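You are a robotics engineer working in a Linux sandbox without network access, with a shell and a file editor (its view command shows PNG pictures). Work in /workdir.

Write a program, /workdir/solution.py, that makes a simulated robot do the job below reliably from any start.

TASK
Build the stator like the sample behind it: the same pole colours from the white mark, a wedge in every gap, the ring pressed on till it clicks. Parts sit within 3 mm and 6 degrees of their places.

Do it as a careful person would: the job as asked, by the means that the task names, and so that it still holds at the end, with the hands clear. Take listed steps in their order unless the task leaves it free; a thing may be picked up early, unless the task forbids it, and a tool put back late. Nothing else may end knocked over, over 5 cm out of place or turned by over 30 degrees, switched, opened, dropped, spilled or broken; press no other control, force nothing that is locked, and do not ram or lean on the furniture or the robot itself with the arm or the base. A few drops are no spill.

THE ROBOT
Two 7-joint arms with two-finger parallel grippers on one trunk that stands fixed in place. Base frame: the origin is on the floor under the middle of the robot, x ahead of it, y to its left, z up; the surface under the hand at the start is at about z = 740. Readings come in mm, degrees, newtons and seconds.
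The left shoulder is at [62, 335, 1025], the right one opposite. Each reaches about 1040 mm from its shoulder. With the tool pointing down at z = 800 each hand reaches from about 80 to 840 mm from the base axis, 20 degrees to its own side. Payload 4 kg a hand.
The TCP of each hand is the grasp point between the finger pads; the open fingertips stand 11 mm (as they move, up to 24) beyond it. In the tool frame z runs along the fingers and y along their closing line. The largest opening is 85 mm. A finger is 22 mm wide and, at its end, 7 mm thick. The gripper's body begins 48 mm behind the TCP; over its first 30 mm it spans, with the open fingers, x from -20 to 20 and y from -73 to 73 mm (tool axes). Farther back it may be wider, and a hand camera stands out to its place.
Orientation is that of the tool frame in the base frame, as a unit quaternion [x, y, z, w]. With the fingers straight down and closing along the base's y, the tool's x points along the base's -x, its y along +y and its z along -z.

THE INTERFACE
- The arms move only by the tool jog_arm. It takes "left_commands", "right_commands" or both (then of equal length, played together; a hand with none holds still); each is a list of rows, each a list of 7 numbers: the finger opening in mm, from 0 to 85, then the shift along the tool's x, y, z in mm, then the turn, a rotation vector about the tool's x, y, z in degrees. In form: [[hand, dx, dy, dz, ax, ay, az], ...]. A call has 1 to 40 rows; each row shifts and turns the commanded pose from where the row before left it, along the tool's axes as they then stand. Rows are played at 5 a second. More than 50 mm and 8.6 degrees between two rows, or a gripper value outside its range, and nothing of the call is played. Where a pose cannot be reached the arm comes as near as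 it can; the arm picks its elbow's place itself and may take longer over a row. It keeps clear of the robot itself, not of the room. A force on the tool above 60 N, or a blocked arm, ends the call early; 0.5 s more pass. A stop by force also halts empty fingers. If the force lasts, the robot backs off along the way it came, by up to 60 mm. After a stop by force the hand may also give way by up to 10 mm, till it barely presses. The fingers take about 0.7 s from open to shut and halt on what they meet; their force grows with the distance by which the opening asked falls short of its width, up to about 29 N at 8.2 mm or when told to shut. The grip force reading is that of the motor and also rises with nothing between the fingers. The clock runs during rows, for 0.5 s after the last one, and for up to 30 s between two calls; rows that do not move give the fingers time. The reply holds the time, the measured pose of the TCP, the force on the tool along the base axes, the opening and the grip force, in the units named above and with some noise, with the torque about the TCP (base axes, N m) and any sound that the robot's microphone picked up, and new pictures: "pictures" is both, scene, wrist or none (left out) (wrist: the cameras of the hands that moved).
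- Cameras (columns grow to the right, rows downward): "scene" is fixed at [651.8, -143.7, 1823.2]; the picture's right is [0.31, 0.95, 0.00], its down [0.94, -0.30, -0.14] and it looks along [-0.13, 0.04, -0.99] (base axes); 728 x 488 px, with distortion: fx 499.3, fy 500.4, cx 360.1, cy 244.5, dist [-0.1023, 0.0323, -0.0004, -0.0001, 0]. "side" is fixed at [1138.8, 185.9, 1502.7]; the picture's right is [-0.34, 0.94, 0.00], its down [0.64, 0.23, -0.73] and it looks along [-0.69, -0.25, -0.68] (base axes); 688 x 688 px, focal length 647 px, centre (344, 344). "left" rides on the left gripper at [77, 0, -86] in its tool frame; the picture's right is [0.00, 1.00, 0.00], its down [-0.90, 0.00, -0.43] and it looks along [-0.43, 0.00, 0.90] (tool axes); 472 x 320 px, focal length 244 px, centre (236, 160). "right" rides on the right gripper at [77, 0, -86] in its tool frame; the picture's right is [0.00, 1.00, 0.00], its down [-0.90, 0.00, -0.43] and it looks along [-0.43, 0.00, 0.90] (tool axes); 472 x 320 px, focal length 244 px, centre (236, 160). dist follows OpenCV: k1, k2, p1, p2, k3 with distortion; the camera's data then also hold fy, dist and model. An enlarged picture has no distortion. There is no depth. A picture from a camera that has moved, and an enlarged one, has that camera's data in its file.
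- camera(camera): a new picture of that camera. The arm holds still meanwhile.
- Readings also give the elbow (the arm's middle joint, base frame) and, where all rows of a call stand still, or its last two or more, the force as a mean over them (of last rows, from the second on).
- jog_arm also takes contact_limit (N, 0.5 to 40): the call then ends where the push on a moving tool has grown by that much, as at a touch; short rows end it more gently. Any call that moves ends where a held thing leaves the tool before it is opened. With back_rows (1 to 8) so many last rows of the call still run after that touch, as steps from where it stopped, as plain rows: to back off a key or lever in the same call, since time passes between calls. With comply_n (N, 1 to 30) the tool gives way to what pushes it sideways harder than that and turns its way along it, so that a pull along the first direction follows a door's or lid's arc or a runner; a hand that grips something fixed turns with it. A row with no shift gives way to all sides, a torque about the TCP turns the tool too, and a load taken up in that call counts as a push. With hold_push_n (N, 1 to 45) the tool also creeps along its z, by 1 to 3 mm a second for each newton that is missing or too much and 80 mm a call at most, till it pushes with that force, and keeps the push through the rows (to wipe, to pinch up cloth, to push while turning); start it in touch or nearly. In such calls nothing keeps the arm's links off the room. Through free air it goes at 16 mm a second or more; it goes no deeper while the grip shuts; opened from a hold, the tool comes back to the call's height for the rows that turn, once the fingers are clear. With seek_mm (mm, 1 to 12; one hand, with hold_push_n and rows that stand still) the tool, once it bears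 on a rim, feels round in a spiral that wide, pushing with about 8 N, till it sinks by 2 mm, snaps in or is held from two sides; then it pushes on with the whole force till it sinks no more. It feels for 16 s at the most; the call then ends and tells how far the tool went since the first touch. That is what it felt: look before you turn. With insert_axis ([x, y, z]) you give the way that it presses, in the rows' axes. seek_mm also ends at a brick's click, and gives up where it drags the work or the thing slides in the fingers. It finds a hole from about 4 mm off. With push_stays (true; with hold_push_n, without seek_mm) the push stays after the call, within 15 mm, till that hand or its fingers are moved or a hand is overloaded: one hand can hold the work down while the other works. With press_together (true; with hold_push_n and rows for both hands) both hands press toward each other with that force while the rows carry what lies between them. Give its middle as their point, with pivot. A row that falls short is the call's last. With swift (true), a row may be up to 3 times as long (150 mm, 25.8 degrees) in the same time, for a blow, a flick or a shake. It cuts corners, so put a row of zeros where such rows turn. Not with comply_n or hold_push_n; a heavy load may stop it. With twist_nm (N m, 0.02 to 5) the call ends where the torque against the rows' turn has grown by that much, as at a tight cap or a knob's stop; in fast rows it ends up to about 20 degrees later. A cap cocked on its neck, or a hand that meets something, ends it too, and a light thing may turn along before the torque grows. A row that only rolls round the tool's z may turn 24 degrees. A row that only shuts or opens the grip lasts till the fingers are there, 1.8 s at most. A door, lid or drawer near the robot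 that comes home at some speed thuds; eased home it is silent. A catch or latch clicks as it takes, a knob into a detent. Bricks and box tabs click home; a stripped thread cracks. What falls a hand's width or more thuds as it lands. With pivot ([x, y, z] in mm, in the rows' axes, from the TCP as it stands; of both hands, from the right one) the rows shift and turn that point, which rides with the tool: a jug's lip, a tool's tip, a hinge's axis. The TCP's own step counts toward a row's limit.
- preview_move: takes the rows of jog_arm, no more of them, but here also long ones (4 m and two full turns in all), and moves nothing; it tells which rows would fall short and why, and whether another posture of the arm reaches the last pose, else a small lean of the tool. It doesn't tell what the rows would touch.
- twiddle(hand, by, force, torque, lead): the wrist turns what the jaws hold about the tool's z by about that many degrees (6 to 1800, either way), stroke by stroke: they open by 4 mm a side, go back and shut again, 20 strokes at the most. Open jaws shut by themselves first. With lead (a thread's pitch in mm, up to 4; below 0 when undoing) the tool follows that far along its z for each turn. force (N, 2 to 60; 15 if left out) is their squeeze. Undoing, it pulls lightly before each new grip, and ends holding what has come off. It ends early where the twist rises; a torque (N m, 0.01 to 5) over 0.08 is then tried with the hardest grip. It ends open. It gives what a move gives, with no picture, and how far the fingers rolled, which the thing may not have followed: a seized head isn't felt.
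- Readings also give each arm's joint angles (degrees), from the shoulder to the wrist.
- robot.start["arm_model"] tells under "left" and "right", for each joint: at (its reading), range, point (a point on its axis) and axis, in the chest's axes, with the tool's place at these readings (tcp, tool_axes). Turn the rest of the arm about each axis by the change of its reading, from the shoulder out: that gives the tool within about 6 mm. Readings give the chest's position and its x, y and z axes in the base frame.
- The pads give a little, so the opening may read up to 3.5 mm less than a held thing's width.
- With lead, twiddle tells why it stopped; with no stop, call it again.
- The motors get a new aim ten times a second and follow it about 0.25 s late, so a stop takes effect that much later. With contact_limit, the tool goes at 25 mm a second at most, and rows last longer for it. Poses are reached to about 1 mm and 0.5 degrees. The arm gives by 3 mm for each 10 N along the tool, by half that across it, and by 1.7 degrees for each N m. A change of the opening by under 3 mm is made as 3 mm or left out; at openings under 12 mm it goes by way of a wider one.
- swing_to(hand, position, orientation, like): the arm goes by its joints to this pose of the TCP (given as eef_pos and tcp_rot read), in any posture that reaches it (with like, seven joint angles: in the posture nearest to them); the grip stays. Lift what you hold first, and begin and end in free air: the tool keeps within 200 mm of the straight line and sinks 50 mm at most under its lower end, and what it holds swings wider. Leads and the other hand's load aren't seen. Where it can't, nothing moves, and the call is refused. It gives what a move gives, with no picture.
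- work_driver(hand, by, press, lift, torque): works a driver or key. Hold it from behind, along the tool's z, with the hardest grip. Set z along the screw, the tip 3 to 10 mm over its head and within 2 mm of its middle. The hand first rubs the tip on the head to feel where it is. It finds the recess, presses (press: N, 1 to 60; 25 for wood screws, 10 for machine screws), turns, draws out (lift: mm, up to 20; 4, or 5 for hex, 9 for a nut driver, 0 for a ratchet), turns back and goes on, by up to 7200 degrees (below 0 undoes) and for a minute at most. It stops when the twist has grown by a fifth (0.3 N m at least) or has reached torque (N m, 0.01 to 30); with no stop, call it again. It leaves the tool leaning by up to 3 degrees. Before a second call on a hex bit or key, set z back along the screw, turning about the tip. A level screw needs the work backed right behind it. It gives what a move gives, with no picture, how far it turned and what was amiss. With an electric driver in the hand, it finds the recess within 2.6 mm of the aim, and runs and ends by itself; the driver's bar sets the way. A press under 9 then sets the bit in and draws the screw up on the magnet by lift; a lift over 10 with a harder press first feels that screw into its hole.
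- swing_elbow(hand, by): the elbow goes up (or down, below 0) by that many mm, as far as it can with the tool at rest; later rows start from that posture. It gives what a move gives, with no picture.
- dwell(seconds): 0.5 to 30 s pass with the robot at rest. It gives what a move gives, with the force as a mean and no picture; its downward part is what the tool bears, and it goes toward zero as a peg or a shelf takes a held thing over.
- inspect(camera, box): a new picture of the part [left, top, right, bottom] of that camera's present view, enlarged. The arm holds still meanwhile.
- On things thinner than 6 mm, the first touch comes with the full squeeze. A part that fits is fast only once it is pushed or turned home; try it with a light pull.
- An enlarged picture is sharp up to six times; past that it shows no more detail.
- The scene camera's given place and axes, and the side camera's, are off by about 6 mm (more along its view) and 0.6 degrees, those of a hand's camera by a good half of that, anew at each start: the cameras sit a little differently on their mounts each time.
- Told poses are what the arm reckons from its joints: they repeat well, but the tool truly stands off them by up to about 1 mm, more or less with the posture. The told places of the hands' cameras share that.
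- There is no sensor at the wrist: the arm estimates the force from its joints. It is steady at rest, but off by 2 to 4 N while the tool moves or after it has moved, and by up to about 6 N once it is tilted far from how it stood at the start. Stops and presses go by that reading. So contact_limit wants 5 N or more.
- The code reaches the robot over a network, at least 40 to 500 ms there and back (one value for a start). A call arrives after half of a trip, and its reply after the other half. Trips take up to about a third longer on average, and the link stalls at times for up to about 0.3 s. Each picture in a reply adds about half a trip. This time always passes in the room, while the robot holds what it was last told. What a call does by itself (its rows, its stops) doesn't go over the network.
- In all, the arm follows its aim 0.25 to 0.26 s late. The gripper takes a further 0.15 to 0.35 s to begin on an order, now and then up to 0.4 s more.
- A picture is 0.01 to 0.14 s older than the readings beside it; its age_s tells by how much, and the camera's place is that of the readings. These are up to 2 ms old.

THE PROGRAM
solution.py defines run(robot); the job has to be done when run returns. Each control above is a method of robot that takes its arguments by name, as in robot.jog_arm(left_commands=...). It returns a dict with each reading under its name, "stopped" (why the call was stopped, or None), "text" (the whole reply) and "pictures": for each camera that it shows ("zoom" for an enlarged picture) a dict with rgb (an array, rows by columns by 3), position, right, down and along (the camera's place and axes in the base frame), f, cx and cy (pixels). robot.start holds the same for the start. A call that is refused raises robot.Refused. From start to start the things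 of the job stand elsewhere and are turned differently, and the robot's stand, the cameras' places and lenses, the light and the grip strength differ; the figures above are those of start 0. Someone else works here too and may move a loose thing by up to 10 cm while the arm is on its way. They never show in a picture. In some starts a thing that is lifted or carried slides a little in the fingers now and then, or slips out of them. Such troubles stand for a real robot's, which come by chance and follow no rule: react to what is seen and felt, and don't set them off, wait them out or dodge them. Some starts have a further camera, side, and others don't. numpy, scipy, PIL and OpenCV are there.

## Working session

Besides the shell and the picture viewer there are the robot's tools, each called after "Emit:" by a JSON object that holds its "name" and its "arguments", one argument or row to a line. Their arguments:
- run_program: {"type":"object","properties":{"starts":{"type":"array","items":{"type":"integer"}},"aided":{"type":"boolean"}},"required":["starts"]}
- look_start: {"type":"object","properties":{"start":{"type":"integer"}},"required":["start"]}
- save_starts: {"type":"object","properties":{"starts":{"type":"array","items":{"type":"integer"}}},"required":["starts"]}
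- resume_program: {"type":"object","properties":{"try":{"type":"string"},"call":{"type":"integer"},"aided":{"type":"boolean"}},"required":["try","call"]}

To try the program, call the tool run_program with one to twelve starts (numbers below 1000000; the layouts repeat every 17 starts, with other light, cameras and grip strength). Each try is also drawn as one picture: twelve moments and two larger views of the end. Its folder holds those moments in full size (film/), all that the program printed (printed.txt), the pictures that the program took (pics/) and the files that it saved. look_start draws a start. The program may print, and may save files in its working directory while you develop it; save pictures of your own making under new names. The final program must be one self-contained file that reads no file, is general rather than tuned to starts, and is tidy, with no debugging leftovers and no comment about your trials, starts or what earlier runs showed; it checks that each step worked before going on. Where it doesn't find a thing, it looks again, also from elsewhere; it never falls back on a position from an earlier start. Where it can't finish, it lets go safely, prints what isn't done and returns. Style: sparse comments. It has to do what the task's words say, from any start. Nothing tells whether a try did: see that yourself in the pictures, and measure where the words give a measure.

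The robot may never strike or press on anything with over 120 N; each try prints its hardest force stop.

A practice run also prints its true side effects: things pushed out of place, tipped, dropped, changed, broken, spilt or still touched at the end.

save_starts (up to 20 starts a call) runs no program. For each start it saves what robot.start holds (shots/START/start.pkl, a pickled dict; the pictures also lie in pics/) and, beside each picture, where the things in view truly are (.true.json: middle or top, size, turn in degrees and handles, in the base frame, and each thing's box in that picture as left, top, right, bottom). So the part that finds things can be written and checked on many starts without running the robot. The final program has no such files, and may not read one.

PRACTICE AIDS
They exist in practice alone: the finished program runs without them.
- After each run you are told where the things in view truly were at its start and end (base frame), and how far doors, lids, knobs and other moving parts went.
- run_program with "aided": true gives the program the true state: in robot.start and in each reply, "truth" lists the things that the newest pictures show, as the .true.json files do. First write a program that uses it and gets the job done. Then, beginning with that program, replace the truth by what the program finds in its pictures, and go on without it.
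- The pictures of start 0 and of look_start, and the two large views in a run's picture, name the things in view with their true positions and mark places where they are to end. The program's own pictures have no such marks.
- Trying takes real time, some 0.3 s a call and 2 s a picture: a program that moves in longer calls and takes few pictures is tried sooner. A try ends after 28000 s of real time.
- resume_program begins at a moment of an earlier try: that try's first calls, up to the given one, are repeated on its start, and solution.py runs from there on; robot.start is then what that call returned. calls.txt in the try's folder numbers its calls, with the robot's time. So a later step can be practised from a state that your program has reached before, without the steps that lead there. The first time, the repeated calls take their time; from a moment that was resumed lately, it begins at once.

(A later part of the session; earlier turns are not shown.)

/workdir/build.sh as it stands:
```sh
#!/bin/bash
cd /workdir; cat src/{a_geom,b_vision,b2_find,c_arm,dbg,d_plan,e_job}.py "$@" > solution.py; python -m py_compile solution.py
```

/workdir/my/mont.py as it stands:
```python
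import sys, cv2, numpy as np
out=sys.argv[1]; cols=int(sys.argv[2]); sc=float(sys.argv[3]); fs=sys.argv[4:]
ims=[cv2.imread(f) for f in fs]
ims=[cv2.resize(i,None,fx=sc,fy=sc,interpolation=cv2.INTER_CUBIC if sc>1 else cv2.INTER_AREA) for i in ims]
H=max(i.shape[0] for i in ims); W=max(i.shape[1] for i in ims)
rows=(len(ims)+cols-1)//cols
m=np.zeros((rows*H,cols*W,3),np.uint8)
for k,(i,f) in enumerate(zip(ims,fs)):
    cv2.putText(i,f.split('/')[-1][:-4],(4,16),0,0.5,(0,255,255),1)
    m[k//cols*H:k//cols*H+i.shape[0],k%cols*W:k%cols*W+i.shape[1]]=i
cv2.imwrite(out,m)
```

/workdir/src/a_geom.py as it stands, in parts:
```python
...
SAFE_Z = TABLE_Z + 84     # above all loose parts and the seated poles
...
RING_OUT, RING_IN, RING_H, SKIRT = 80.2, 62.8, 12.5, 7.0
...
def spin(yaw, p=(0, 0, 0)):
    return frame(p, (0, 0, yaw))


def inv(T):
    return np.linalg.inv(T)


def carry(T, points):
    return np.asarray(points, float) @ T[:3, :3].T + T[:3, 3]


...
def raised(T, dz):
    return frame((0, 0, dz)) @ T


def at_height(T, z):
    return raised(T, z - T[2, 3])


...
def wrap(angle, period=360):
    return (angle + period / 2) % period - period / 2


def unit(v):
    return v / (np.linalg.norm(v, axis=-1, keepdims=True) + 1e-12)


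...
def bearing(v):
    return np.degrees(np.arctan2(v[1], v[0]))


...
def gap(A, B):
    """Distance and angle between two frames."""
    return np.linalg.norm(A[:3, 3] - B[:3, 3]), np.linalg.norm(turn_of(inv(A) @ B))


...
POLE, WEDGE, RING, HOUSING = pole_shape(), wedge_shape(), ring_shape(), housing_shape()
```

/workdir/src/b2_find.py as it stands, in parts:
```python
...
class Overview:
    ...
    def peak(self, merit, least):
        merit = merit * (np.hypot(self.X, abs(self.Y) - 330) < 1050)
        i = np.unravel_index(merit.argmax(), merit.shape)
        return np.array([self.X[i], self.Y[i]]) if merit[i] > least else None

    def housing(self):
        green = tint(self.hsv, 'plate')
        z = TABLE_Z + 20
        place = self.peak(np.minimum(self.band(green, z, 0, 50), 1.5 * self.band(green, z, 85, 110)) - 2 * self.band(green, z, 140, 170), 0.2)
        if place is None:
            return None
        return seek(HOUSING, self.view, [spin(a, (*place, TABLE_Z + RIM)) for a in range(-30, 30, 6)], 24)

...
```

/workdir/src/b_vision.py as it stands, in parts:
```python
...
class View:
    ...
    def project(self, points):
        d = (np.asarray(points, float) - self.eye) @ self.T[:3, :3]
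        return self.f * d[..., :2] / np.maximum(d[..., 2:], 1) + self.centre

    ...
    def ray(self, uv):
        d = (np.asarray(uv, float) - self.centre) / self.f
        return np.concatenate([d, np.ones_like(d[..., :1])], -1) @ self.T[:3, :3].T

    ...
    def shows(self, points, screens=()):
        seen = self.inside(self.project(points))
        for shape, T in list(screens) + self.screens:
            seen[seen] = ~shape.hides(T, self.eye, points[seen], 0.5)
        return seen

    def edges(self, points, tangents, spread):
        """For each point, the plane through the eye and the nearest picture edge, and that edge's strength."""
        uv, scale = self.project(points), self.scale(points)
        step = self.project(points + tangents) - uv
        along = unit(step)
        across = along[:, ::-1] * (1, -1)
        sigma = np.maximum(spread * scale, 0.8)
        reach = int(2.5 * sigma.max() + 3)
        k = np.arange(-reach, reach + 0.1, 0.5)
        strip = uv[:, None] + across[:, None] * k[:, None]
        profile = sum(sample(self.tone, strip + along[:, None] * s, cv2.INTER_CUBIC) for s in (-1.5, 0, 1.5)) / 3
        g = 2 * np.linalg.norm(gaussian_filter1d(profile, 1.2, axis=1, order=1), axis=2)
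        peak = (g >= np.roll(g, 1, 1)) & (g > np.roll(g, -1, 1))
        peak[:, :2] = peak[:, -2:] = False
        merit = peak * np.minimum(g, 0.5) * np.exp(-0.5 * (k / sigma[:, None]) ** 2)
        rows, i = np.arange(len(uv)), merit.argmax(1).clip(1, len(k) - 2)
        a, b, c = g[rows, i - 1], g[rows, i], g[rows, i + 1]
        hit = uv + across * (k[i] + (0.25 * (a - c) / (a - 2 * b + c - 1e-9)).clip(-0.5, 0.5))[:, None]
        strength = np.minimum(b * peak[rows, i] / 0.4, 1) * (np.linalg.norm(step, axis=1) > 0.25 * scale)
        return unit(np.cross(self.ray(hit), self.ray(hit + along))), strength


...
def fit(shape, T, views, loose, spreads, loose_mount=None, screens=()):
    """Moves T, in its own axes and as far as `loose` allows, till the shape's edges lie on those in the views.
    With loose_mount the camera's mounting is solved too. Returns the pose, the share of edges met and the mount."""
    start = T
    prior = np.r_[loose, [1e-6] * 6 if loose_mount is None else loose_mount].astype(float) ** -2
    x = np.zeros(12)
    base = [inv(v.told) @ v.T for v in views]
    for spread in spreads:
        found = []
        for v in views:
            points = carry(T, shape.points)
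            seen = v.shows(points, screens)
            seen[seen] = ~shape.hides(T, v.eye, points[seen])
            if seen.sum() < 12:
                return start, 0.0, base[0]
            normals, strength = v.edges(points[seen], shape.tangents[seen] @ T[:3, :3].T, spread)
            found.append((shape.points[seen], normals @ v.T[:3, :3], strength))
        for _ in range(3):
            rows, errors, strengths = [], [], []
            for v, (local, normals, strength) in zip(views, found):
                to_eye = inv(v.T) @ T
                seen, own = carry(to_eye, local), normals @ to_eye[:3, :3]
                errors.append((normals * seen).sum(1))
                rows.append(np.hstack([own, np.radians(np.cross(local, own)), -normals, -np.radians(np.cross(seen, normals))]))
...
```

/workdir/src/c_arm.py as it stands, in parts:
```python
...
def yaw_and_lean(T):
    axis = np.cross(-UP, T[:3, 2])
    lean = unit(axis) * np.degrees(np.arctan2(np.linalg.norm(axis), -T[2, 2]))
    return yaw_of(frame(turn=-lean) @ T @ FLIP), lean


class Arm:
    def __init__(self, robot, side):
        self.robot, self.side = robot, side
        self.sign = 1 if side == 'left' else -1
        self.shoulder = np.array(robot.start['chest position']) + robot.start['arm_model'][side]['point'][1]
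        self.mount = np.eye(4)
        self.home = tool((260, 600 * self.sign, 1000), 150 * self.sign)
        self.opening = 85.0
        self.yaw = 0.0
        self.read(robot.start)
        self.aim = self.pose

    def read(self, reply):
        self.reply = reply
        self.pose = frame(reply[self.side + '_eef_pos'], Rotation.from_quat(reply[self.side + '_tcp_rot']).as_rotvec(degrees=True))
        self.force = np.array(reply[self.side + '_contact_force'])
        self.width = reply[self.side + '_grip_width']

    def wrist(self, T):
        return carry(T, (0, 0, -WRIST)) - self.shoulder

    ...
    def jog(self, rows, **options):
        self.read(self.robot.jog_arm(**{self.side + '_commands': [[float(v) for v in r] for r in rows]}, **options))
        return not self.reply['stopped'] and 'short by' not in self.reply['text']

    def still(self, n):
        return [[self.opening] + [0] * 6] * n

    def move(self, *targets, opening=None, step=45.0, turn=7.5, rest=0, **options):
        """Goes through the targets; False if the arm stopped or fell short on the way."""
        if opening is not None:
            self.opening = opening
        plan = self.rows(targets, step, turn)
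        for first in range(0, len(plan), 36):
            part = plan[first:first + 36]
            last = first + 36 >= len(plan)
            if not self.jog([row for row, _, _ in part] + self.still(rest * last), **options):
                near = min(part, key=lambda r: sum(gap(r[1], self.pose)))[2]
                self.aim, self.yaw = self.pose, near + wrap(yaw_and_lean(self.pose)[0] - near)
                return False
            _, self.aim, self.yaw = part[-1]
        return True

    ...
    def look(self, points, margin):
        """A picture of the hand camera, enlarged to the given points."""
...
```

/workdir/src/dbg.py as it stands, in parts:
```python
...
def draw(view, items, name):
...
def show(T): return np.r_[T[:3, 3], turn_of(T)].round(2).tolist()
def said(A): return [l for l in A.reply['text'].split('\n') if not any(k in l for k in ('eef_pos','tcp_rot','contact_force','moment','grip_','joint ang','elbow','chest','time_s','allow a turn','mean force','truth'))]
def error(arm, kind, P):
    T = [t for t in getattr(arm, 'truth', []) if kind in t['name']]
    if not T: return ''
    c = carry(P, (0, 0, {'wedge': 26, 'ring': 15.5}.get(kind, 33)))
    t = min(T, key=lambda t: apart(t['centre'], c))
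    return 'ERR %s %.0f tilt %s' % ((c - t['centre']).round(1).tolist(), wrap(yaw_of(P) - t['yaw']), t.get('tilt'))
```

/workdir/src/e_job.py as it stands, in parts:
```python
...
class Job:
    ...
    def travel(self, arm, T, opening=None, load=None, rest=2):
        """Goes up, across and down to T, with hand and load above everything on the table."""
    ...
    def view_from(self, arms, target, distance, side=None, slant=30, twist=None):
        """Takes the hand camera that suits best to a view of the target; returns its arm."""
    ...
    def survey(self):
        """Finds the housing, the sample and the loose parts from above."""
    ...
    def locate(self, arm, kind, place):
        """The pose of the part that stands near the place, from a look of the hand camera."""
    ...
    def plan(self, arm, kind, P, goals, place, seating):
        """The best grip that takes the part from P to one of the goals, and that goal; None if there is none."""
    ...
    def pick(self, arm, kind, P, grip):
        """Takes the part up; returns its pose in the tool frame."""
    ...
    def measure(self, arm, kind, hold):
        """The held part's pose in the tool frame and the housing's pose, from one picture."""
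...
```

Emit:
{"name": "run_program", "arguments": {
  "starts": [0],
  "aided": true
}}

```text
start 0: the program ran to its end; ended at 254 s after 118 calls; force stops 0; side effects: none; picture: runs/008_start0/film.png
truly, at the start (base frame, mm): red pole middle [645.0, 89.0, 773.0], turned -60.0 degrees; coil wedge middle [383.0, -382.0, 766.0], turned -93.0 degrees; yellow pole middle [415.0, -97.0, 773.0], turned -172.0 degrees; coil wedge middle [414.0, -307.0, 766.0], turned -86.0 degrees; blue pole middle [412.0, 75.0, 773.0], turned 157.0 degrees; coil wedge middle [396.0, -506.0, 766.0], turned 164.0 degrees; red pole middle [628.0, 213.0, 773.0], turned 143.0 degrees; coil wedge middle [428.0, -370.0, 766.0], turned -9.0 degrees; yellow pole middle [507.0, -13.0, 773.0], turned 60.0 degrees; coil wedge middle [500.0, -286.0, 766.0], turned 76.0 degrees; blue pole middle [514.0, 109.0, 773.0], turned 163.0 degrees; coil wedge middle [496.0, -476.0, 766.0], turned -138.0 degrees; locking ring middle [693.0, -388.0, 756.0], turned -112.0 degrees
truly, at the end (base frame, mm): red pole middle [645.0, 89.0, 773.0], turned -60.0 degrees; coil wedge middle [383.0, -382.0, 766.0], turned -93.0 degrees; yellow pole middle [531.0, -212.0, 787.0], turned -119.0 degrees; coil wedge middle [414.0, -307.0, 766.0], turned -86.0 degrees; blue pole middle [579.0, -211.0, 787.0], turned -60.0 degrees; coil wedge middle [396.0, -506.0, 766.0], turned 164.0 degrees; red pole middle [507.0, -170.0, 787.0], turned 179.0 degrees; coil wedge middle [428.0, -370.0, 766.0], turned -9.0 degrees; yellow pole middle [507.0, -13.0, 773.0], turned 60.0 degrees; coil wedge middle [500.0, -286.0, 766.0], turned 76.0 degrees; blue pole middle [514.0, 109.0, 773.0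], turned 163.0 degrees; coil wedge middle [496.0, -476.0, 766.0], turned -138.0 degrees; locking ring middle [693.0, -388.0, 756.0], turned -112.0 degrees
0 tilt 0
  plan 0.0 w 24.8 tilt 0 twist 3 -85
  hover [413.3, 75.61, 740.03, 0.01, 0.0, 157.23] 0.92 0.91 ERR [1.3, 0.6, 0.0] 0 tilt 0
  grip 25.2 [0.2 0.7 2. ] [-0.19, 0.61, 0.23, 0.16, -0.03, -0.09]
  set down [0.07, -0.28, 0.46, -0.0, 0.04, 0.11] [-1.1 -0.1  1.1]
blue to 120 by right from [415. -30.] t 168.2
  locate blue [415.28, -31.22, 739.82, 0.0, 0.0, 60.67] 0.82 0.05 ERR [-0.7, -2.2, -0.2] 1 tilt 0
  plan 0.0 w 24.8 tilt 0 twist 96 2
  hover [415.09, -29.99, 739.7, 0.0, -0.0, 60.06] 0.92 0.85 ERR [-0.9, -1.0, -0.3] 0 tilt 0
  grip 25.2 [-1.3  1.4  1.5] [0.43, -0.03, 0.31, -0.03, -0.11, -0.14]
  measure [0.63, 1.78, 0.48, -0.48, -0.45, -0.53] 0.9 0.85 H [0.01, -0.18, -0.12, 0.0, -0.01, -0.03] 0.85 25.2 [-0.6  1.1  0.1]
  down True 2.0 [-0.09, 0.97, 0.97, -0.01, -0.08, -0.21] [ 3.1 -0.3  0.1] 
  seated [-0.4, 0.55, 0.57, -0.27, 0.08, 0.17] 0.94 ERR [0.3, 0.8, 0.1] 0 tilt 0 []
red to 180 by left from [636.  90.] t 113.9
  locate red [643.79, 88.27, 740.35, 0.01, 0.01, -60.16] 0.93 0.07 ERR [-1.2, -0.7, 0.4] -0 tilt 0
  plan 2.7 w 24.8 tilt 16 twist -118 -38
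  hover [644.95, 88.59, 740.39, 0.01, 0.01, -60.24] 0.33 0.91 ERR [-0.0, -0.4, 0.4] -0 tilt 0
TROUBLE the red pole is no longer where it was seen
survey [ 4. -2.] [779. -87.] [('r', 636, 90), ('y', 509, -12), ('b', 512, 103), ('w', 422, -307), ('w', 406, -497), ('w', 502, -282), ('w', 499, -472), ('w', 436, -364), ('w', 394, -380), ('r', 694, -382)]
red to 180 by left from [636.  90.] t 219.4
  locate red [644.26, 88.12, 740.3, 0.01, 0.01, -60.22] 0.93 0.06 ERR [-0.7, -0.9, 0.3] -0 tilt 0
  plan 2.8 w 24.8 tilt 16 twist -118 -38
  hover [645.19, 88.55, 740.4, 0.01, 0.01, -60.27] 0.33 0.92 ERR [0.2, -0.5, 0.4] -0 tilt 0
TROUBLE the red pole is no longer where it was seen
survey [ 4. -2.] [782. -87.] [('r', 636, 90), ('y', 509, -12), ('b', 512, 103), ('w', 424, -304), ('w', 404, -500), ('w', 502, -282), ('w', 499, -472), ('w', 436, -364), ('w', 394, -380), ('r', 694, -382)]
red to 180 by left from [636.  90.] t 236.4
  locate red [643.87, 88.35, 740.25, 0.01, 0.01, -60.22] 0.94 0.07 ERR [-1.1, -0.7, 0.2] -0 tilt 0
  plan 2.7 w 24.8 tilt 16 twist -118 -38
  hover [644.83, 88.84, 740.23, 0.01, 0.01, -60.2] 0.33 0.91 ERR [-0.2, -0.2, 0.2] -0 tilt 0
TROUBLE the red pole is no longer where it was seen
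survey [ 4. -2.] [779. -87.] [('r', 636, 90), ('y', 509, -12), ('b', 512, 100), ('w', 424, -304), ('w', 404, -500), ('w', 502, -282), ('w', 499, -472), ('w', 439, -364), ('w', 394, -380), ('r', 694, -382)]
```

```bash
cd /workdir/runs/008_start0; grep -v "view\|survey" printed.txt | sed -n 7,32p | cut -c1-220; ls d*hover*; python ../../my/mont.py ../../my/a.png 2 0.6 $(ls d*hover* | tail -1) $(ls d*held* | tail -1)
```

```text
red to 0 by left from [619. 213.] t 39.3
  locate red [629.04, 211.08, 740.03, 0.0, -0.0, 142.46] 0.9 0.05 ERR [1.0, -1.9, 0.0] -1 tilt 0
  plan 0.3 w 24.8 tilt 0 twist -100 -27
  hover [628.84, 210.57, 740.24, 0.01, -0.0, 142.58] 0.99 0.93 ERR [0.8, -2.4, 0.2] -0 tilt 0
  grip 25.2 [0.9 0.4 0.7] [-0.38, 0.22, -0.15, 0.11, -0.2, 0.02]
  measure [0.21, 0.6, 0.22, -0.36, -1.04, -0.24] 0.95 0.94 H [0.24, 0.18, -0.19, 0.01, -0.0, -0.01] 0.93 25.2 [ 1.1 -0.2 -3.5]
  down True 2.0 [0.58, 0.71, 1.87, 0.13, -0.22, -0.17] [-0.8 -2.2 -2. ] 
  seated [-0.02, 0.6, 0.32, -0.32, -0.07, -0.12] 0.97 ERR [1.2, -1.0, 0.0] 1 tilt 0 []
yellow to 60 by right from [ 416. -102.] t 82.2
  locate yellow [414.72, -97.27, 739.86, 0.0, 0.0, -170.58] 0.83 0.26 ERR [-0.3, -0.3, -0.1] 1 tilt 0
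  plan 0.1 w 24.8 tilt 0 twist 51 121
  hover [415.81, -96.87, 739.9, -0.0, 0.0, -170.44] 0.93 0.87 ERR [0.8, 0.1, -0.1] 2 tilt 0
  grip 25.2 [ 0.1 -0.7  2.5] [-0.09, -0.23, 0.21, 0.09, -0.07, -0.1]
  measure [0.36, -0.48, 0.12, -0.23, -0.32, -0.69] 0.86 0.93 H [0.09, -0.25, -0.08, -0.0, 0.0, 0.07] 0.88 25.2 [-0.9 -2.9 -1.5]
  down True 2.0 [0.56, -1.12, 2.15, -0.26, -0.26, -0.24] [-3.4  0.2  0. ] 
  seated [0.05, -0.25, 0.44, 0.24, 0.08, 0.03] 0.98 ERR [0.5, 1.3, 0.0] -1 tilt 0 []
blue to 120 by right from [404.  68.] t 140.5
  locate blue [412.03, 74.32, 739.91, 0.0, -0.0, 157.38] 0.76 0.1 ERR [0.0, -0.7, -0.1] 0 tilt 0
  plan 0.0 w 24.8 tilt 0 twist 3 -85
  hover [413.3, 75.61, 740.03, 0.01, 0.0, 157.23] 0.92 0.91 ERR [1.3, 0.6, 0.0] 0 tilt 0
  grip 25.2 [0.2 0.7 2. ] [-0.19, 0.61, 0.23, 0.16, -0.03, -0.09]
  set down [0.07, -0.28, 0.46, -0.0, 0.04, 0.11] [-1.1 -0.1  1.1]
blue to 120 by right from [415. -30.] t 168.2
  locate blue [415.28, -31.22, 739.82, 0.0, 0.0, 60.67] 0.82 0.05 ERR [-0.7, -2.2, -0.2] 1 tilt 0
  plan 0.0 w 24.8 tilt 0 twist 96 2
  hover [415.09, -29.99, 739.7, 0.0, -0.0, 60.06] 0.92 0.85 ERR [-0.9, -1.0, -0.3] 0 tilt 0
d006_hover.png
d010_hover.png
d014_hover.png
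d016_hover.png
d020_hover.png
d022_hover.png
d024_hover.png
```

View /workdir/my/a.png

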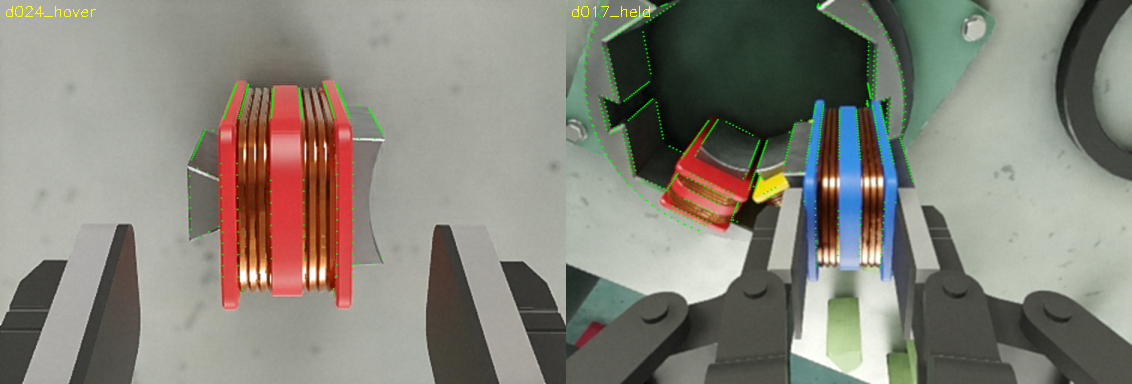

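```bash
cd /workdir; python - <<'E'
s=open('src/b_vision.py').read()
s=s.replace('''        step = self.project(points + tangents) - uv
        along = unit(step)
''','''        along = unit(self.project(points + tangents) - uv)
''')
s=s.replace('''        strength = np.minimum(b * peak[rows, i] / 0.4, 1) * (np.linalg.norm(step, axis=1) > 0.25 * scale)
        return unit(np.cross(self.ray(hit), self.ray(hit + along))), strength''','''        return unit(np.cross(self.ray(hit), self.ray(hit + along))), np.minimum(b * peak[rows, i] / 0.4, 1)''')
s=s.replace('''            points = carry(T, shape.points)
            seen = v.shows(points, screens)
''','''            points, tangents = carry(T, shape.points), shape.tangents @ T[:3, :3].T
            seen = v.shows(points, screens) & (abs((unit(points - v.eye) * tangents).sum(1)) < 0.965)
''')
s=s.replace("v.edges(points[seen], shape.tangents[seen] @ T[:3, :3].T, spread)","v.edges(points[seen], tangents[seen], spread)")
open('src/b_vision.py','w').write(s)
E
./build.sh
```

```text
(no output)
```

Emit:
{"name": "run_program", "arguments": {
  "starts": [0],
  "aided": true
}}

```text
start 0: the program ran to its end; ended at 509 s after 238 calls; force stops 0; side effects: none; picture: runs/009_start0/film.png
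truly, at the start (base frame, mm): red pole middle [645.0, 89.0, 773.0], turned -60.0 degrees; coil wedge middle [383.0, -382.0, 766.0], turned -93.0 degrees; yellow pole middle [415.0, -97.0, 773.0], turned -172.0 degrees; coil wedge middle [414.0, -307.0, 766.0], turned -86.0 degrees; blue pole middle [412.0, 75.0, 773.0], turned 157.0 degrees; coil wedge middle [396.0, -506.0, 766.0], turned 164.0 degrees; red pole middle [628.0, 213.0, 773.0], turned 143.0 degrees; coil wedge middle [428.0, -370.0, 766.0], turned -9.0 degrees; yellow pole middle [507.0, -13.0, 773.0], turned 60.0 degrees; coil wedge middle [500.0, -286.0, 766.0], turned 76.0 degrees; blue pole middle [514.0, 109.0, 773.0], turned 163.0 degrees; coil wedge middle [496.0, -476.0, 766.0], turned -138.0 degrees; locking ring middle [693.0, -388.0, 756.0], turned -112.0 degrees
truly, at the end (base frame, mm): red pole middle [603.0, -170.0, 787.0], turned 0.0 degrees; coil wedge middle [508.0, -197.0, 780.0], turned -149.0 degrees; yellow pole middle [531.0, -211.0, 787.0], turned -118.0 degrees; coil wedge middle [555.0, -223.0, 780.0], turned -90.0 degrees; blue pole middle [579.0, -212.0, 787.0], turned -60.0 degrees; coil wedge middle [602.0, -143.0, 780.0], turned 30.0 degrees; red pole middle [508.0, -170.0, 787.0], turned -180.0 degrees; coil wedge middle [602.0, -196.0, 780.0], turned -30.0 degrees; yellow pole middle [579.0, -129.0, 787.0], turned 60.0 degrees; coil wedge middle [555.0, -116.0, 780.0], turned 90.0 degrees; blue pole middle [531.0, -128.0, 787.0], turned 120.0 degrees; coil wedge middle [508.0, -143.0, 780.0], turned 150.0 degrees; locking ring middle [693.0, -388.0, 756.0], turned -112.0 degrees
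 -364.] t 395.5
  locate wedge [428.62, -370.13, 739.64, -0.0, 0.0, -9.54] 0.9 0.18 ERR [0.6, -0.1, -0.4] -1 tilt 0
  plan 0.0 w 23.2 tilt 0 twist 11 -29
  hover [428.54, -369.77, 739.66, -0.0, 0.0, -10.2] 0.71 0.86 ERR [0.5, 0.2, -0.3] -1 tilt 0
  grip 22.8 [ 1.4 -0.9  2.9] [0.37, -0.69, 0.31, 0.23, 0.04, -0.01]
  measure [1.08, 0.75, 0.36, 0.15, -0.45, 0.61] 0.73 0.96 H [-0.1, 0.02, -0.12, 0.0, -0.0, 0.01] 0.88 22.8 [ 1.3 -0.7 -0.6]
  down True 32.4 [-0.08, 0.63, 31.95, 0.29, 0.15, -0.06] [-0.2 -1.3  3.8] 
  seated [0.04, 0.3, -0.02, -0.27, 0.08, 0.06] 0.99 ERR [0.1, -0.7, -0.5] 0 tilt 0 []
wedge to -150 by right from [ 404. -500.] t 423.1
  locate wedge [396.12, -505.04, 740.08, 0.0, -0.0, 161.72] 0.8 0.06 ERR [0.1, 1.0, 0.1] -2 tilt 0
  plan 1.5 w 26.4 tilt 0 twist 83 -94
  hover [396.42, -505.38, 740.03, 0.0, -0.0, 164.32] 0.83 0.88 ERR [0.4, 0.6, 0.0] 0 tilt 0
  grip 26.4 [-1.6 -1.4  3.8] [1.0, 0.32, 0.89, -0.05, 0.25, -0.15]
  measure [1.05, -1.4, 0.07, -0.71, -0.95, 0.96] 0.93 0.95 H [-0.33, 0.11, -0.17, -0.0, 0.0, 0.01] 0.94 26.4 [-1.1 -1.6  0.3]
  down True 32.9 [0.65, 0.38, 32.7, 0.1, -0.27, 0.05] [ 0.8 -3.6  1. ] 
  seated [0.15, -0.15, 0.2, 0.18, 0.14, 0.02] 1.0 ERR [0.3, -0.6, -0.3] 0 tilt 0 []
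wedge to -90 by right from [ 502. -282.] t 450.6
  locate wedge [500.68, -286.67, 739.81, 0.01, 0.0, 75.71] 0.93 0.18 ERR [0.7, -0.7, -0.2] -0 tilt 0
  plan 0.0 w 23.2 tilt 0 twist 85 82
  hover [500.89, -286.37, 739.68, 0.01, 0.02, 74.95] 0.78 0.9 ERR [0.9, -0.4, -0.3] -1 tilt 0
  grip 22.8 [-0.8 -1.4  4.2] [0.65, -0.42, 0.43, -0.13, 0.23, -0.01]
  measure [0.17, 0.2, -0.04, 0.52, -0.37, 0.69] 0.72 0.93 H [-0.14, -0.05, -0.01, 0.0, 0.0, 0.0] 0.87 22.8 [ 0.5 -1.9  2.5]
  down True 32.0 [1.06, -0.18, 31.62, -0.06, -0.28, 0.04] [ 1.6 -0.6  3.7] 
  seated [0.22, -0.08, -0.07, 0.02, 0.23, -0.04] 1.0 ERR [0.4, -0.3, -0.4] 0 tilt 0 []
wedge to -30 by right from [ 499. -472.] t 478.7
  locate wedge [496.06, -476.27, 739.89, -0.0, 0.0, -136.07] 0.94 0.14 ERR [0.1, -0.3, -0.1] 2 tilt 0
  plan 0.0 w 23.2 tilt 0 twist 77 -38
  hover [496.72, -476.31, 739.8, 0.0, -0.0, -137.27] 0.9 0.93 ERR [0.7, -0.3, -0.2] 1 tilt 0
  grip 22.8 [-2.4  0.1  3.2] [0.41, -1.29, 1.15, 0.05, 0.32, 0.23]
  measure [-0.69, -0.63, -0.21, 0.51, 1.03, 0.03] 0.96 0.97 H [-0.49, 0.0, -0.04, -0.0, -0.0, 0.03] 0.9 22.8 [-2.6 -0.5  3.2]
  down True 32.7 [0.85, -0.44, 32.63, -0.09, -0.02, 0.16] [-0.4 -1.3  2.9] 
  seated [0.16, -0.02, 0.55, 0.03, 0.07, 0.09] 1.0 ERR [1.2, -0.4, 0.2] 0 tilt 0 []
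```

```bash
cd /workdir/runs/009_start0; grep "down\|plan\|TROUBLE\|seated" printed.txt | cut -c1-150 | head -40; tail -3 calls.txt; python ../../my/mont.py ../../my/a.png 2 0.6 $(ls d*find* | tail -1) $(ls d*hover* | tail -1) $(ls d*held* | tail -1) $(ls d*seated* | tail -1)
```

```text
  plan 0.3 w 24.8 tilt 0 twist -100 -27
  down False 2.0 [-0.61, 1.13, 37.39, 0.51, -0.21, 0.05] [ 0.  -0.2 -2.1] ["stopped in row 13 (left hand): the force on the tool changed by as much as
  down True 2.0 [0.09, 0.66, 1.82, -0.08, 0.27, 0.03] [-1.4 -3.7 -3.1] 
  seated [-0.2, 0.41, 0.66, -0.27, -0.03, 0.11] 0.99 ERR [0.5, -0.9, 0.6] -0 tilt 0 []
TROUBLE the yellow pole is not where it was seen
  plan 0.4 w 24.8 tilt 0 twist -117 -59
  down True 2.0 [0.96, 0.56, 1.52, 0.16, -0.37, 0.13] [-1.1 -1.2 -0.3] 
  seated [-0.12, 0.11, 0.48, -0.12, 0.21, -0.14] 0.99 ERR [1.3, 0.1, -0.1] -0 tilt 0 []
  plan 0.0 w 24.8 tilt 0 twist 3 -85
  set down [-1.4, 0.16, 0.57, -0.03, 0.13, 0.27] [ 0.6 -1.5  0.6]
  plan 0.0 w 24.8 tilt 0 twist 94 2
  down True 2.0 [0.73, 0.86, 0.91, 0.05, 0.04, -0.16] [1.4 0.4 0.2] 
  seated [0.17, 0.43, 0.81, -0.25, 0.1, -0.33] 0.98 ERR [0.3, 0.2, 0.4] -0 tilt 0 []
  plan 2.8 w 24.8 tilt 16 twist -118 -38
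  down True 2.0 [0.25, 0.01, 2.33, 0.34, -0.46, -0.13] [ 3.7 -4.3 -3.2] 
  seated [0.18, -0.1, 0.57, 0.09, 0.13, 0.06] 1.0 ERR [-0.7, -0.4, 0.1] -0 tilt 0 []
  plan 0.0 w 24.8 tilt 0 twist -81 -66
  down True 2.0 [0.43, -1.12, 0.9, -0.02, 0.06, -0.3] [-1.1 -1.2 -0.5] 
  seated [0.01, -0.13, -0.58, 0.23, -0.1, 0.09] 0.94 ERR [-0.0, -0.7, -1.0] 0 tilt 0 []
  plan 0.0 w 24.8 tilt 0 twist 114 89
  down True 2.0 [0.49, -0.73, 2.16, -0.56, -0.03, 0.28] [ 4.2 -0.2 -1.4] 
  seated [0.17, -0.36, 0.31, 0.16, -0.1, 0.24] 1.0 ERR [1.4, -1.7, 0.1] -0 tilt 0 []
  plan 0.0 w 23.2 tilt 0 twist 110 28
  down True 33.3 [-0.14, -0.22, 32.38, -0.25, 0.1, -0.12] [-0.6 -1.1  2.7] 
  seated [0.09, 0.01, 0.43, -0.02, -0.01, 0.0] 0.97 ERR [1.0, 0.2, 0.2] 0 tilt 0 []
  plan 0.0 w 23.2 tilt 0 twist -75 -87
  down False 32.4 [0.51, -0.14, 62.49, 0.05, -0.09, -0.05] [-0.4 -1.   1.4] ["stopped in row 7 (right hand): the force on the tool changed by as much 
  down True 32.2 [-0.26, -0.27, 31.91, -0.36, 0.12, -0.08] [-1.4 -3.6  2.6] 
  seated [0.14, -0.11, 0.38, 0.1, 0.15, 0.07] 0.83 ERR [0.4, -2.1, -0.2] -1 tilt 0 []
  plan 0.0 w 23.2 tilt 0 twist 11 -29
  down True 32.4 [-0.08, 0.63, 31.95, 0.29, 0.15, -0.06] [-0.2 -1.3  3.8] 
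  seated [0.04, 0.3, -0.02, -0.27, 0.08, 0.06] 0.99 ERR [0.1, -0.7, -0.5] 0 tilt 0 []
  plan 1.5 w 26.4 tilt 0 twist 83 -94
  down True 32.9 [0.65, 0.38, 32.7, 0.1, -0.27, 0.05] [ 0.8 -3.6  1. ] 
  seated [0.15, -0.15, 0.2, 0.18, 0.14, 0.02] 1.0 ERR [0.3, -0.6, -0.3] 0 tilt 0 []
  plan 0.0 w 23.2 tilt 0 twist 85 82
  down True 32.0 [1.06, -0.18, 31.62, -0.06, -0.28, 0.04] [ 1.6 -0.6  3.7] 
  seated [0.22, -0.08, -0.07, 0.02, 0.23, -0.04] 1.0 ERR [0.4, -0.3, -0.4] 0 tilt 0 []
  plan 0.0 w 23.2 tilt 0 twist 77 -38
  down True 32.7 [0.85, -0.44, 32.63, -0.09, -0.02, 0.16] [-0.4 -1.3  2.9] 
236 503.8 s jog_arm
237 503.9 s inspect
238 508.6 s jog_arm
```

View /workdir/my/a.png

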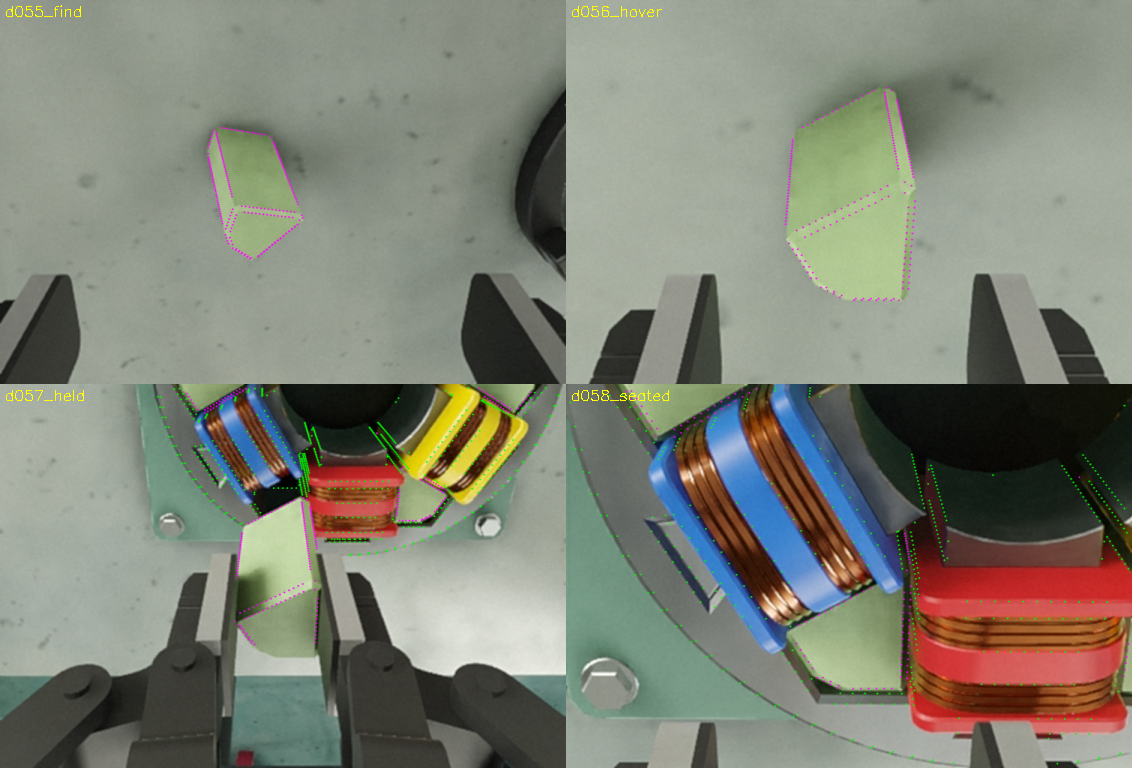

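```bash
cd /workdir/runs/009_start0; grep -B3 -A4 "TROUBLE" printed.txt | cut -c1-250; python ../../my/mont.py ../../my/a.png 2 0.6 d010* d011*; ls d00[89]* d01[012]*
```

```text
  seated [-0.2, 0.41, 0.66, -0.27, -0.03, 0.11] 0.99 ERR [0.5, -0.9, 0.6] -0 tilt 0 []
yellow to 60 by right from [ 416. -102.] t 83.3
  locate yellow False 0.0 0.0 False
TROUBLE the yellow pole is not where it was seen
survey [ 4. -2.] [779. -87.] [('r', 636, 90), ('y', 422, -172), ('y', 509, -12), ('b', 404, 68), ('b', 512, 103), ('w', 424, -304), ('w', 502, -282), ('w', 404, -500), ('w', 499, -472), ('w', 439, -364), ('w', 392, -382), ('w', 452, -170), ('r', 694,
yellow to 60 by right from [ 422. -172.] t 131.1
  locate yellow [421.05, -174.68, 740.28, -0.01, -0.01, -168.18] 0.86 0.16 ERR [0.1, 0.3, 0.3] 1 tilt 0
  plan 0.4 w 24.8 tilt 0 twist -117 -59
d008_held.png
d009_seated.png
d010_find.png
d011_find.png
d012_hover.png
```

View /workdir/my/a.png

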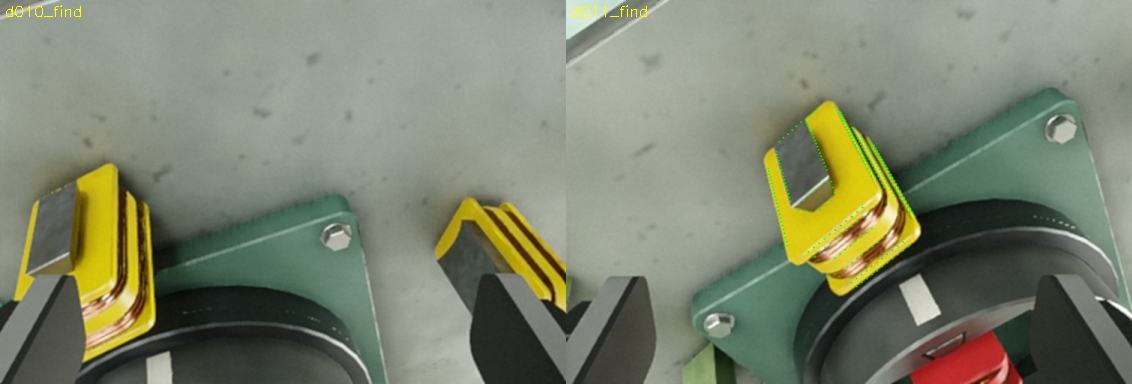

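```bash
cd /workdir; python - <<'E'
s=open('src/c_arm.py').read()
s=s.replace('''        self.yaw = 0.0
        self.read(robot.start)
        self.aim = self.pose
''','''        self.read(robot.start)
        self.resync()
''')
s=s.replace('''    def wrist(self, T):''','''    def resync(self):
        """Takes the pose read for the one commanded."""
        rough = self.sign * (165 - self.reply[self.side + '_joint angles'][6]) + bearing(self.wrist(self.pose))
        self.aim, self.yaw = self.pose, rough + wrap(yaw_and_lean(self.pose)[0] - rough)

    def wrist(self, T):''')
s=s.replace('''                near = min(part, key=lambda r: sum(gap(r[1], self.pose)))[2]
                self.aim, self.yaw = self.pose, near + wrap(yaw_and_lean(self.pose)[0] - near)
''','''                self.resync()
''')
open('src/c_arm.py','w').write(s)
E
cat > src/x_resume.py <<'E'


def resumed(robot, folder, n):
    import pickle
    first_reply = pickle.load(open(f'/workdir/shots/{n}/start.pkl', 'rb'))
    for k in ('arm_model', 'pictures'):
        if not robot.start.get(k): robot.start[k] = first_reply[k]
    st = pickle.load(open(f'/workdir/runs/{folder}/state.pkl', 'rb'))
    job = Job(robot)
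    for a in job.arms:
        a.mount = st['mount'][a.side]; job.housing[a] = st['housing'][a.side]
    job.centre = job.housing[job.arms[1]]; job.floor = st['floor']; job.offset = st['offset']
    job.seated = [(WEDGE if w else POLE, T) for w, T in st['seated']]
    return job
E
cat > src/exp2.py <<'E'


def run(robot):
    job = resumed(robot, '009_start0', 0)
    job.survey()
    arm = job.arms[1]
    place = [p for k, p in job.loose if k == 'ring'][0]
    P = job.locate(arm, 'ring', place)
    seats = [spin(a, (0, 0, -SKIRT)) for a in (90, 270)]
    grip, goal = job.plan(arm, 'ring', P, [job.housing[arm] @ s for s in seats], place, True)
    seat = inv(job.housing[arm]) @ goal
    hold = job.pick(arm, 'ring', P, grip)
    job.loose = []
    job.travel(arm, at_height(goal, SAFE_Z + 10) @ inv(hold), load=carry(hold, RING.corners))
    hold, H = job.measure(arm, 'ring', hold)
    goal = H @ seat
    arm.move(raised(goal, 24) @ inv(hold), step=5, rest=2)
    hold, H = job.measure(arm, 'ring', hold)
    goal = H @ seat
    for dz in (16, 12, 9, 6, 4, 2, 0, -2, -4, -6, -8):
        went = arm.move(raised(goal, dz) @ inv(hold), step=2, rest=3)
        print(dz, went, show(inv(goal) @ arm.pose @ hold), arm.force, arm.reply['right_moment'], said(arm))
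        if arm.force[2] > 35: break
    job.measure(arm, 'ring', hold)
    arm.grip(grip.opening)
    arm.move(raised(arm.aim, 40), step=15)
    job.view_from([arm], H[:3, 3], 230, 180, 55)
    view = arm.look(carry(goal, RING.corners), 10)
    P, share, _ = fit(RING, goal, [view], [0.5, 0.5, 4, 3, 3, 3], [3, 2, 1.2, 0.8, 0.5], screens=[(s, H @ T) for s, T in job.seated])
    print('ring', show(inv(goal) @ P), share, error(arm, 'ring', P)); draw(view, [(RING, P)], 'end')
E
./build.sh src/x_resume.py src/exp2.py
```

```text
(no output)
```

Emit:
{"name": "resume_program", "arguments": {
  "try": "009_start0",
  "call": 238,
  "aided": true
}}

```text
start 0: the program ran to its end; ended at 571 s after 32 calls; force stops 0; side effects: none; picture: runs/010_start0/film.png
truly, at the start (base frame, mm): red pole middle [645.0, 89.0, 773.0], turned -60.0 degrees; coil wedge middle [383.0, -382.0, 766.0], turned -93.0 degrees; yellow pole middle [415.0, -97.0, 773.0], turned -172.0 degrees; coil wedge middle [414.0, -307.0, 766.0], turned -86.0 degrees; blue pole middle [412.0, 75.0, 773.0], turned 157.0 degrees; coil wedge middle [396.0, -506.0, 766.0], turned 164.0 degrees; red pole middle [628.0, 213.0, 773.0], turned 143.0 degrees; coil wedge middle [428.0, -370.0, 766.0], turned -9.0 degrees; yellow pole middle [507.0, -13.0, 773.0], turned 60.0 degrees; coil wedge middle [500.0, -286.0, 766.0], turned 76.0 degrees; blue pole middle [514.0, 109.0, 773.0], turned 163.0 degrees; coil wedge middle [496.0, -476.0, 766.0], turned -138.0 degrees; locking ring middle [693.0, -388.0, 756.0], turned -112.0 degrees
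truly, at the end (base frame, mm): red pole middle [603.0, -170.0, 787.0], turned 0.0 degrees; coil wedge middle [508.0, -197.0, 780.0], turned -149.0 degrees; yellow pole middle [531.0, -211.0, 787.0], turned -118.0 degrees; coil wedge middle [555.0, -223.0, 780.0], turned -90.0 degrees; blue pole middle [579.0, -212.0, 787.0], turned -60.0 degrees; coil wedge middle [602.0, -143.0, 780.0], turned 30.0 degrees; red pole middle [508.0, -170.0, 787.0], turned -180.0 degrees; coil wedge middle [602.0, -196.0, 780.0], turned -30.0 degrees; yellow pole middle [579.0, -129.0, 787.0], turned 60.0 degrees; coil wedge middle [555.0, -116.0, 780.0], turned 90.0 degrees; blue pole middle [531.0, -129.0, 787.0], turned 120.0 degrees; coil wedge middle [508.0, -143.0, 780.0], turned 150.0 degrees; locking ring middle [555.0, -170.0, 818.0], turned 90.0 degrees; sample stator middle [784.0, -87.0, 815.0], turned -88.0 degrees
survey [ 4. -2.] [779. -87.] [('r', 694, -382)]
  locate ring [693.85, -387.92, 740.86, -0.0, 0.03, 68.82] 0.66 ERR [0.9, 0.1, 0.4] -179 tilt 0
  plan 0.0 w 22.0 tilt 0 twist -115 50
  hover [693.5, -388.77, 740.81, -0.0, 0.03, 68.08] 0.81 1.0 ERR [0.5, -0.8, 0.3] -180 tilt 0
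  grip 21.9 [-0.3 -1.2  3.4] [1.24, -2.24, -1.48, 0.2, 0.11, 0.26]
  measure [0.61, -0.99, -0.04, 0.14, -0.29, -0.2] 0.88 1.0 H [-0.12, -0.08, -0.03, 0.0, -0.0, 0.01] 0.88 21.9 [0.  1.2 1.2]
  measure [0.24, -0.35, -0.07, -0.1, -0.03, -0.26] 0.83 1.0 H [-0.1, 0.24, 0.05, -0.0, -0.0, 0.0] 0.98 21.9 [ 0.2 -1.   1.7]
16 True [0.84, 2.13, 17.02, 0.21, -0.06, -0.12] [-1.  -1.1  1.8] [0.31, -0.18, 0.17] []
12 True [0.65, 1.2, 13.72, 0.04, -0.06, -0.29] [0.4 0.5 4.2] [0.23, 0.16, 0.11] []
9 True [0.69, 1.06, 9.91, 0.13, 0.02, -0.29] [-1.6 -0.8  1.5] [0.39, -0.26, 0.06] []
6 True [0.5, 0.87, 6.61, 0.13, 0.02, -0.29] [-2.1  0.1  1.8] [0.23, -0.28, 0.13] []
4 True [0.34, 0.59, 5.4, -0.12, 0.1, -0.37] [-2.8  2.   3.5] [0.27, -0.15, -0.08] []
2 True [-0.08, 0.55, 3.72, 0.13, -0.15, -0.45] [-2.6  2.2  3.6] [0.21, -0.08, -0.13] []
0 True [-0.07, 0.45, 3.54, 0.13, -0.31, -0.45] [-2.1  1.6  6.2] [0.14, 0.03, -0.1] []
-2 True [-0.01, 0.71, 3.15, 0.21, -0.39, -0.45] [-2.9  1.   9.9] [0.05, 0.07, -0.11] []
-4 True [-0.11, 0.81, 3.05, 0.21, -0.39, -0.45] [-3.3  0.6 11.5] [0.04, 0.08, -0.14] []
-6 True [-0.45, 0.97, 2.16, 0.29, -0.47, -0.45] [-4.9  1.1 12.6] [-0.14, -0.1, -0.11] []
-8 True [-0.45, 1.07, 2.16, 0.29, -0.47, -0.45] [-6.3  0.1 16.1] [-0.12, -0.06, -0.1] []
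  measure [0.22, -0.26, 0.1, 0.23, -0.27, -0.2] 0.92 1.0 H [0.0, -0.0, 0.0, -0.0, -0.0, 0.0] 0.0 21.9 [-6.3  0.1 16.1]
ring [0.12, -0.34, 2.15, 0.26, -0.05, -0.47] 0.8215081095695496 ERR [-0.0, -0.6, -0.6] 180 tilt 0
```

```bash
cd /workdir/runs/010_start0; tail -34 calls.txt | tr '\n' ';'; python ../../my/mont.py ../../my/a.png 2 0.6 d001* d002* d004* d006*
```

```text
237 503.9 s inspect;238 508.6 s jog_arm;239 510.8 s jog_arm;240 513.7 s jog_arm;241 513.9 s camera;242 516.5 s preview_move;243 520.5 s jog_arm;244 520.6 s inspect;245 521.5 s preview_move;246 527.2 s jog_arm;247 527.5 s inspect;248 530.2 s jog_arm;249 532.1 s jog_arm;250 540.5 s jog_arm;251 540.6 s inspect;252 542.6 s jog_arm;253 542.8 s inspect;254 545.4 s jog_arm;255 547.1 s jog_arm;256 548.8 s jog_arm;257 550.4 s jog_arm;258 551.9 s jog_arm;259 553.6 s jog_arm;260 555.0 s jog_arm;261 556.5 s jog_arm;262 557.9 s jog_arm;263 559.4 s jog_arm;264 560.9 s jog_arm;265 561.0 s inspect;266 564.5 s jog_arm;267 565.7 s jog_arm;268 566.2 s preview_move;269 570.5 s jog_arm;270 570.7 s inspect;
```

View /workdir/my/a.png

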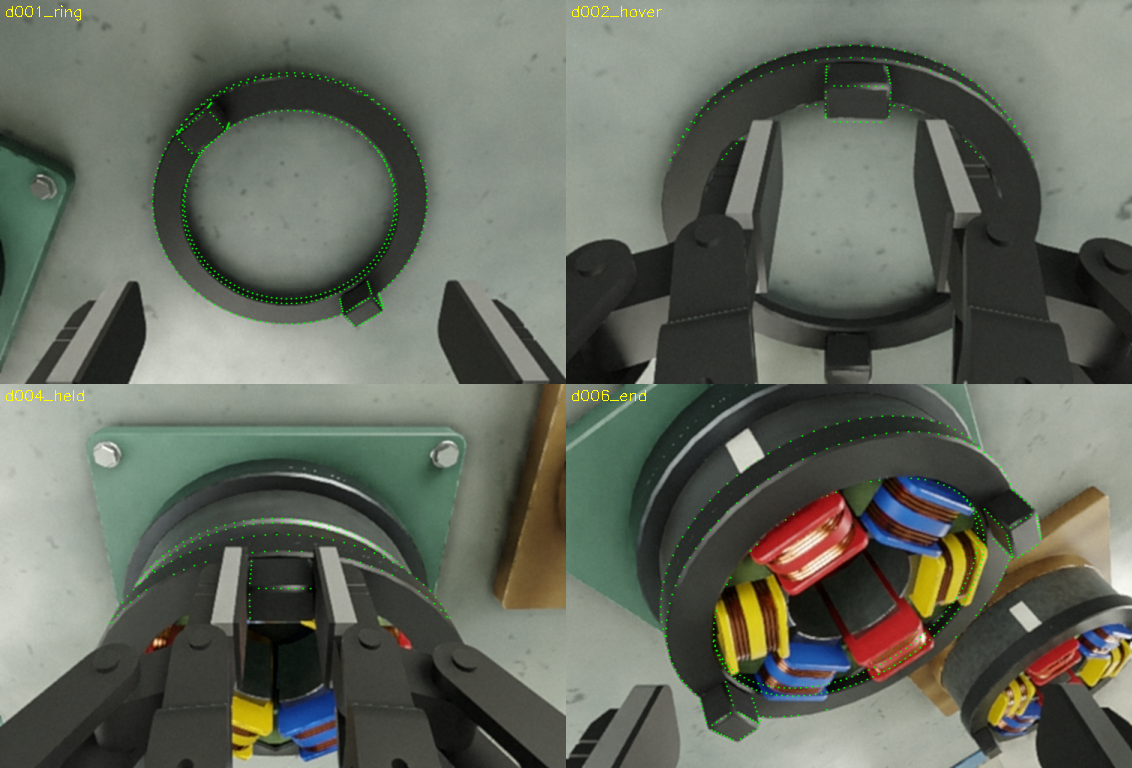

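```bash
cd /workdir; python - <<'E'
s=open('src/exp2.py').read()
a=s.index("    for dz in (16,"); b=s.index("    arm.grip(grip.opening)")
s=s[:a]+'''    went = arm.move(raised(goal, 2) @ inv(hold), step=3, rest=2, contact_limit=12)
    print(went, show(inv(goal) @ arm.pose @ hold), arm.force, arm.reply['right_moment'], said(arm))
    for push in (15, 20, 25, 30, 35, 40, 45):
        went = arm.jog(arm.still(8), hold_push_n=push)
        print(push, went, show(inv(goal) @ arm.pose @ hold), arm.force, arm.reply['right_moment'], said(arm), [k for k in arm.reply if 'left' not in k and 'right' not in k])
        if 'click' in arm.reply['text']: break
    arm.resync()
'''+s[b:]
open('src/exp2.py','w').write(s)
E
./build.sh src/x_resume.py src/exp2.py
```

```text
(no output)
```

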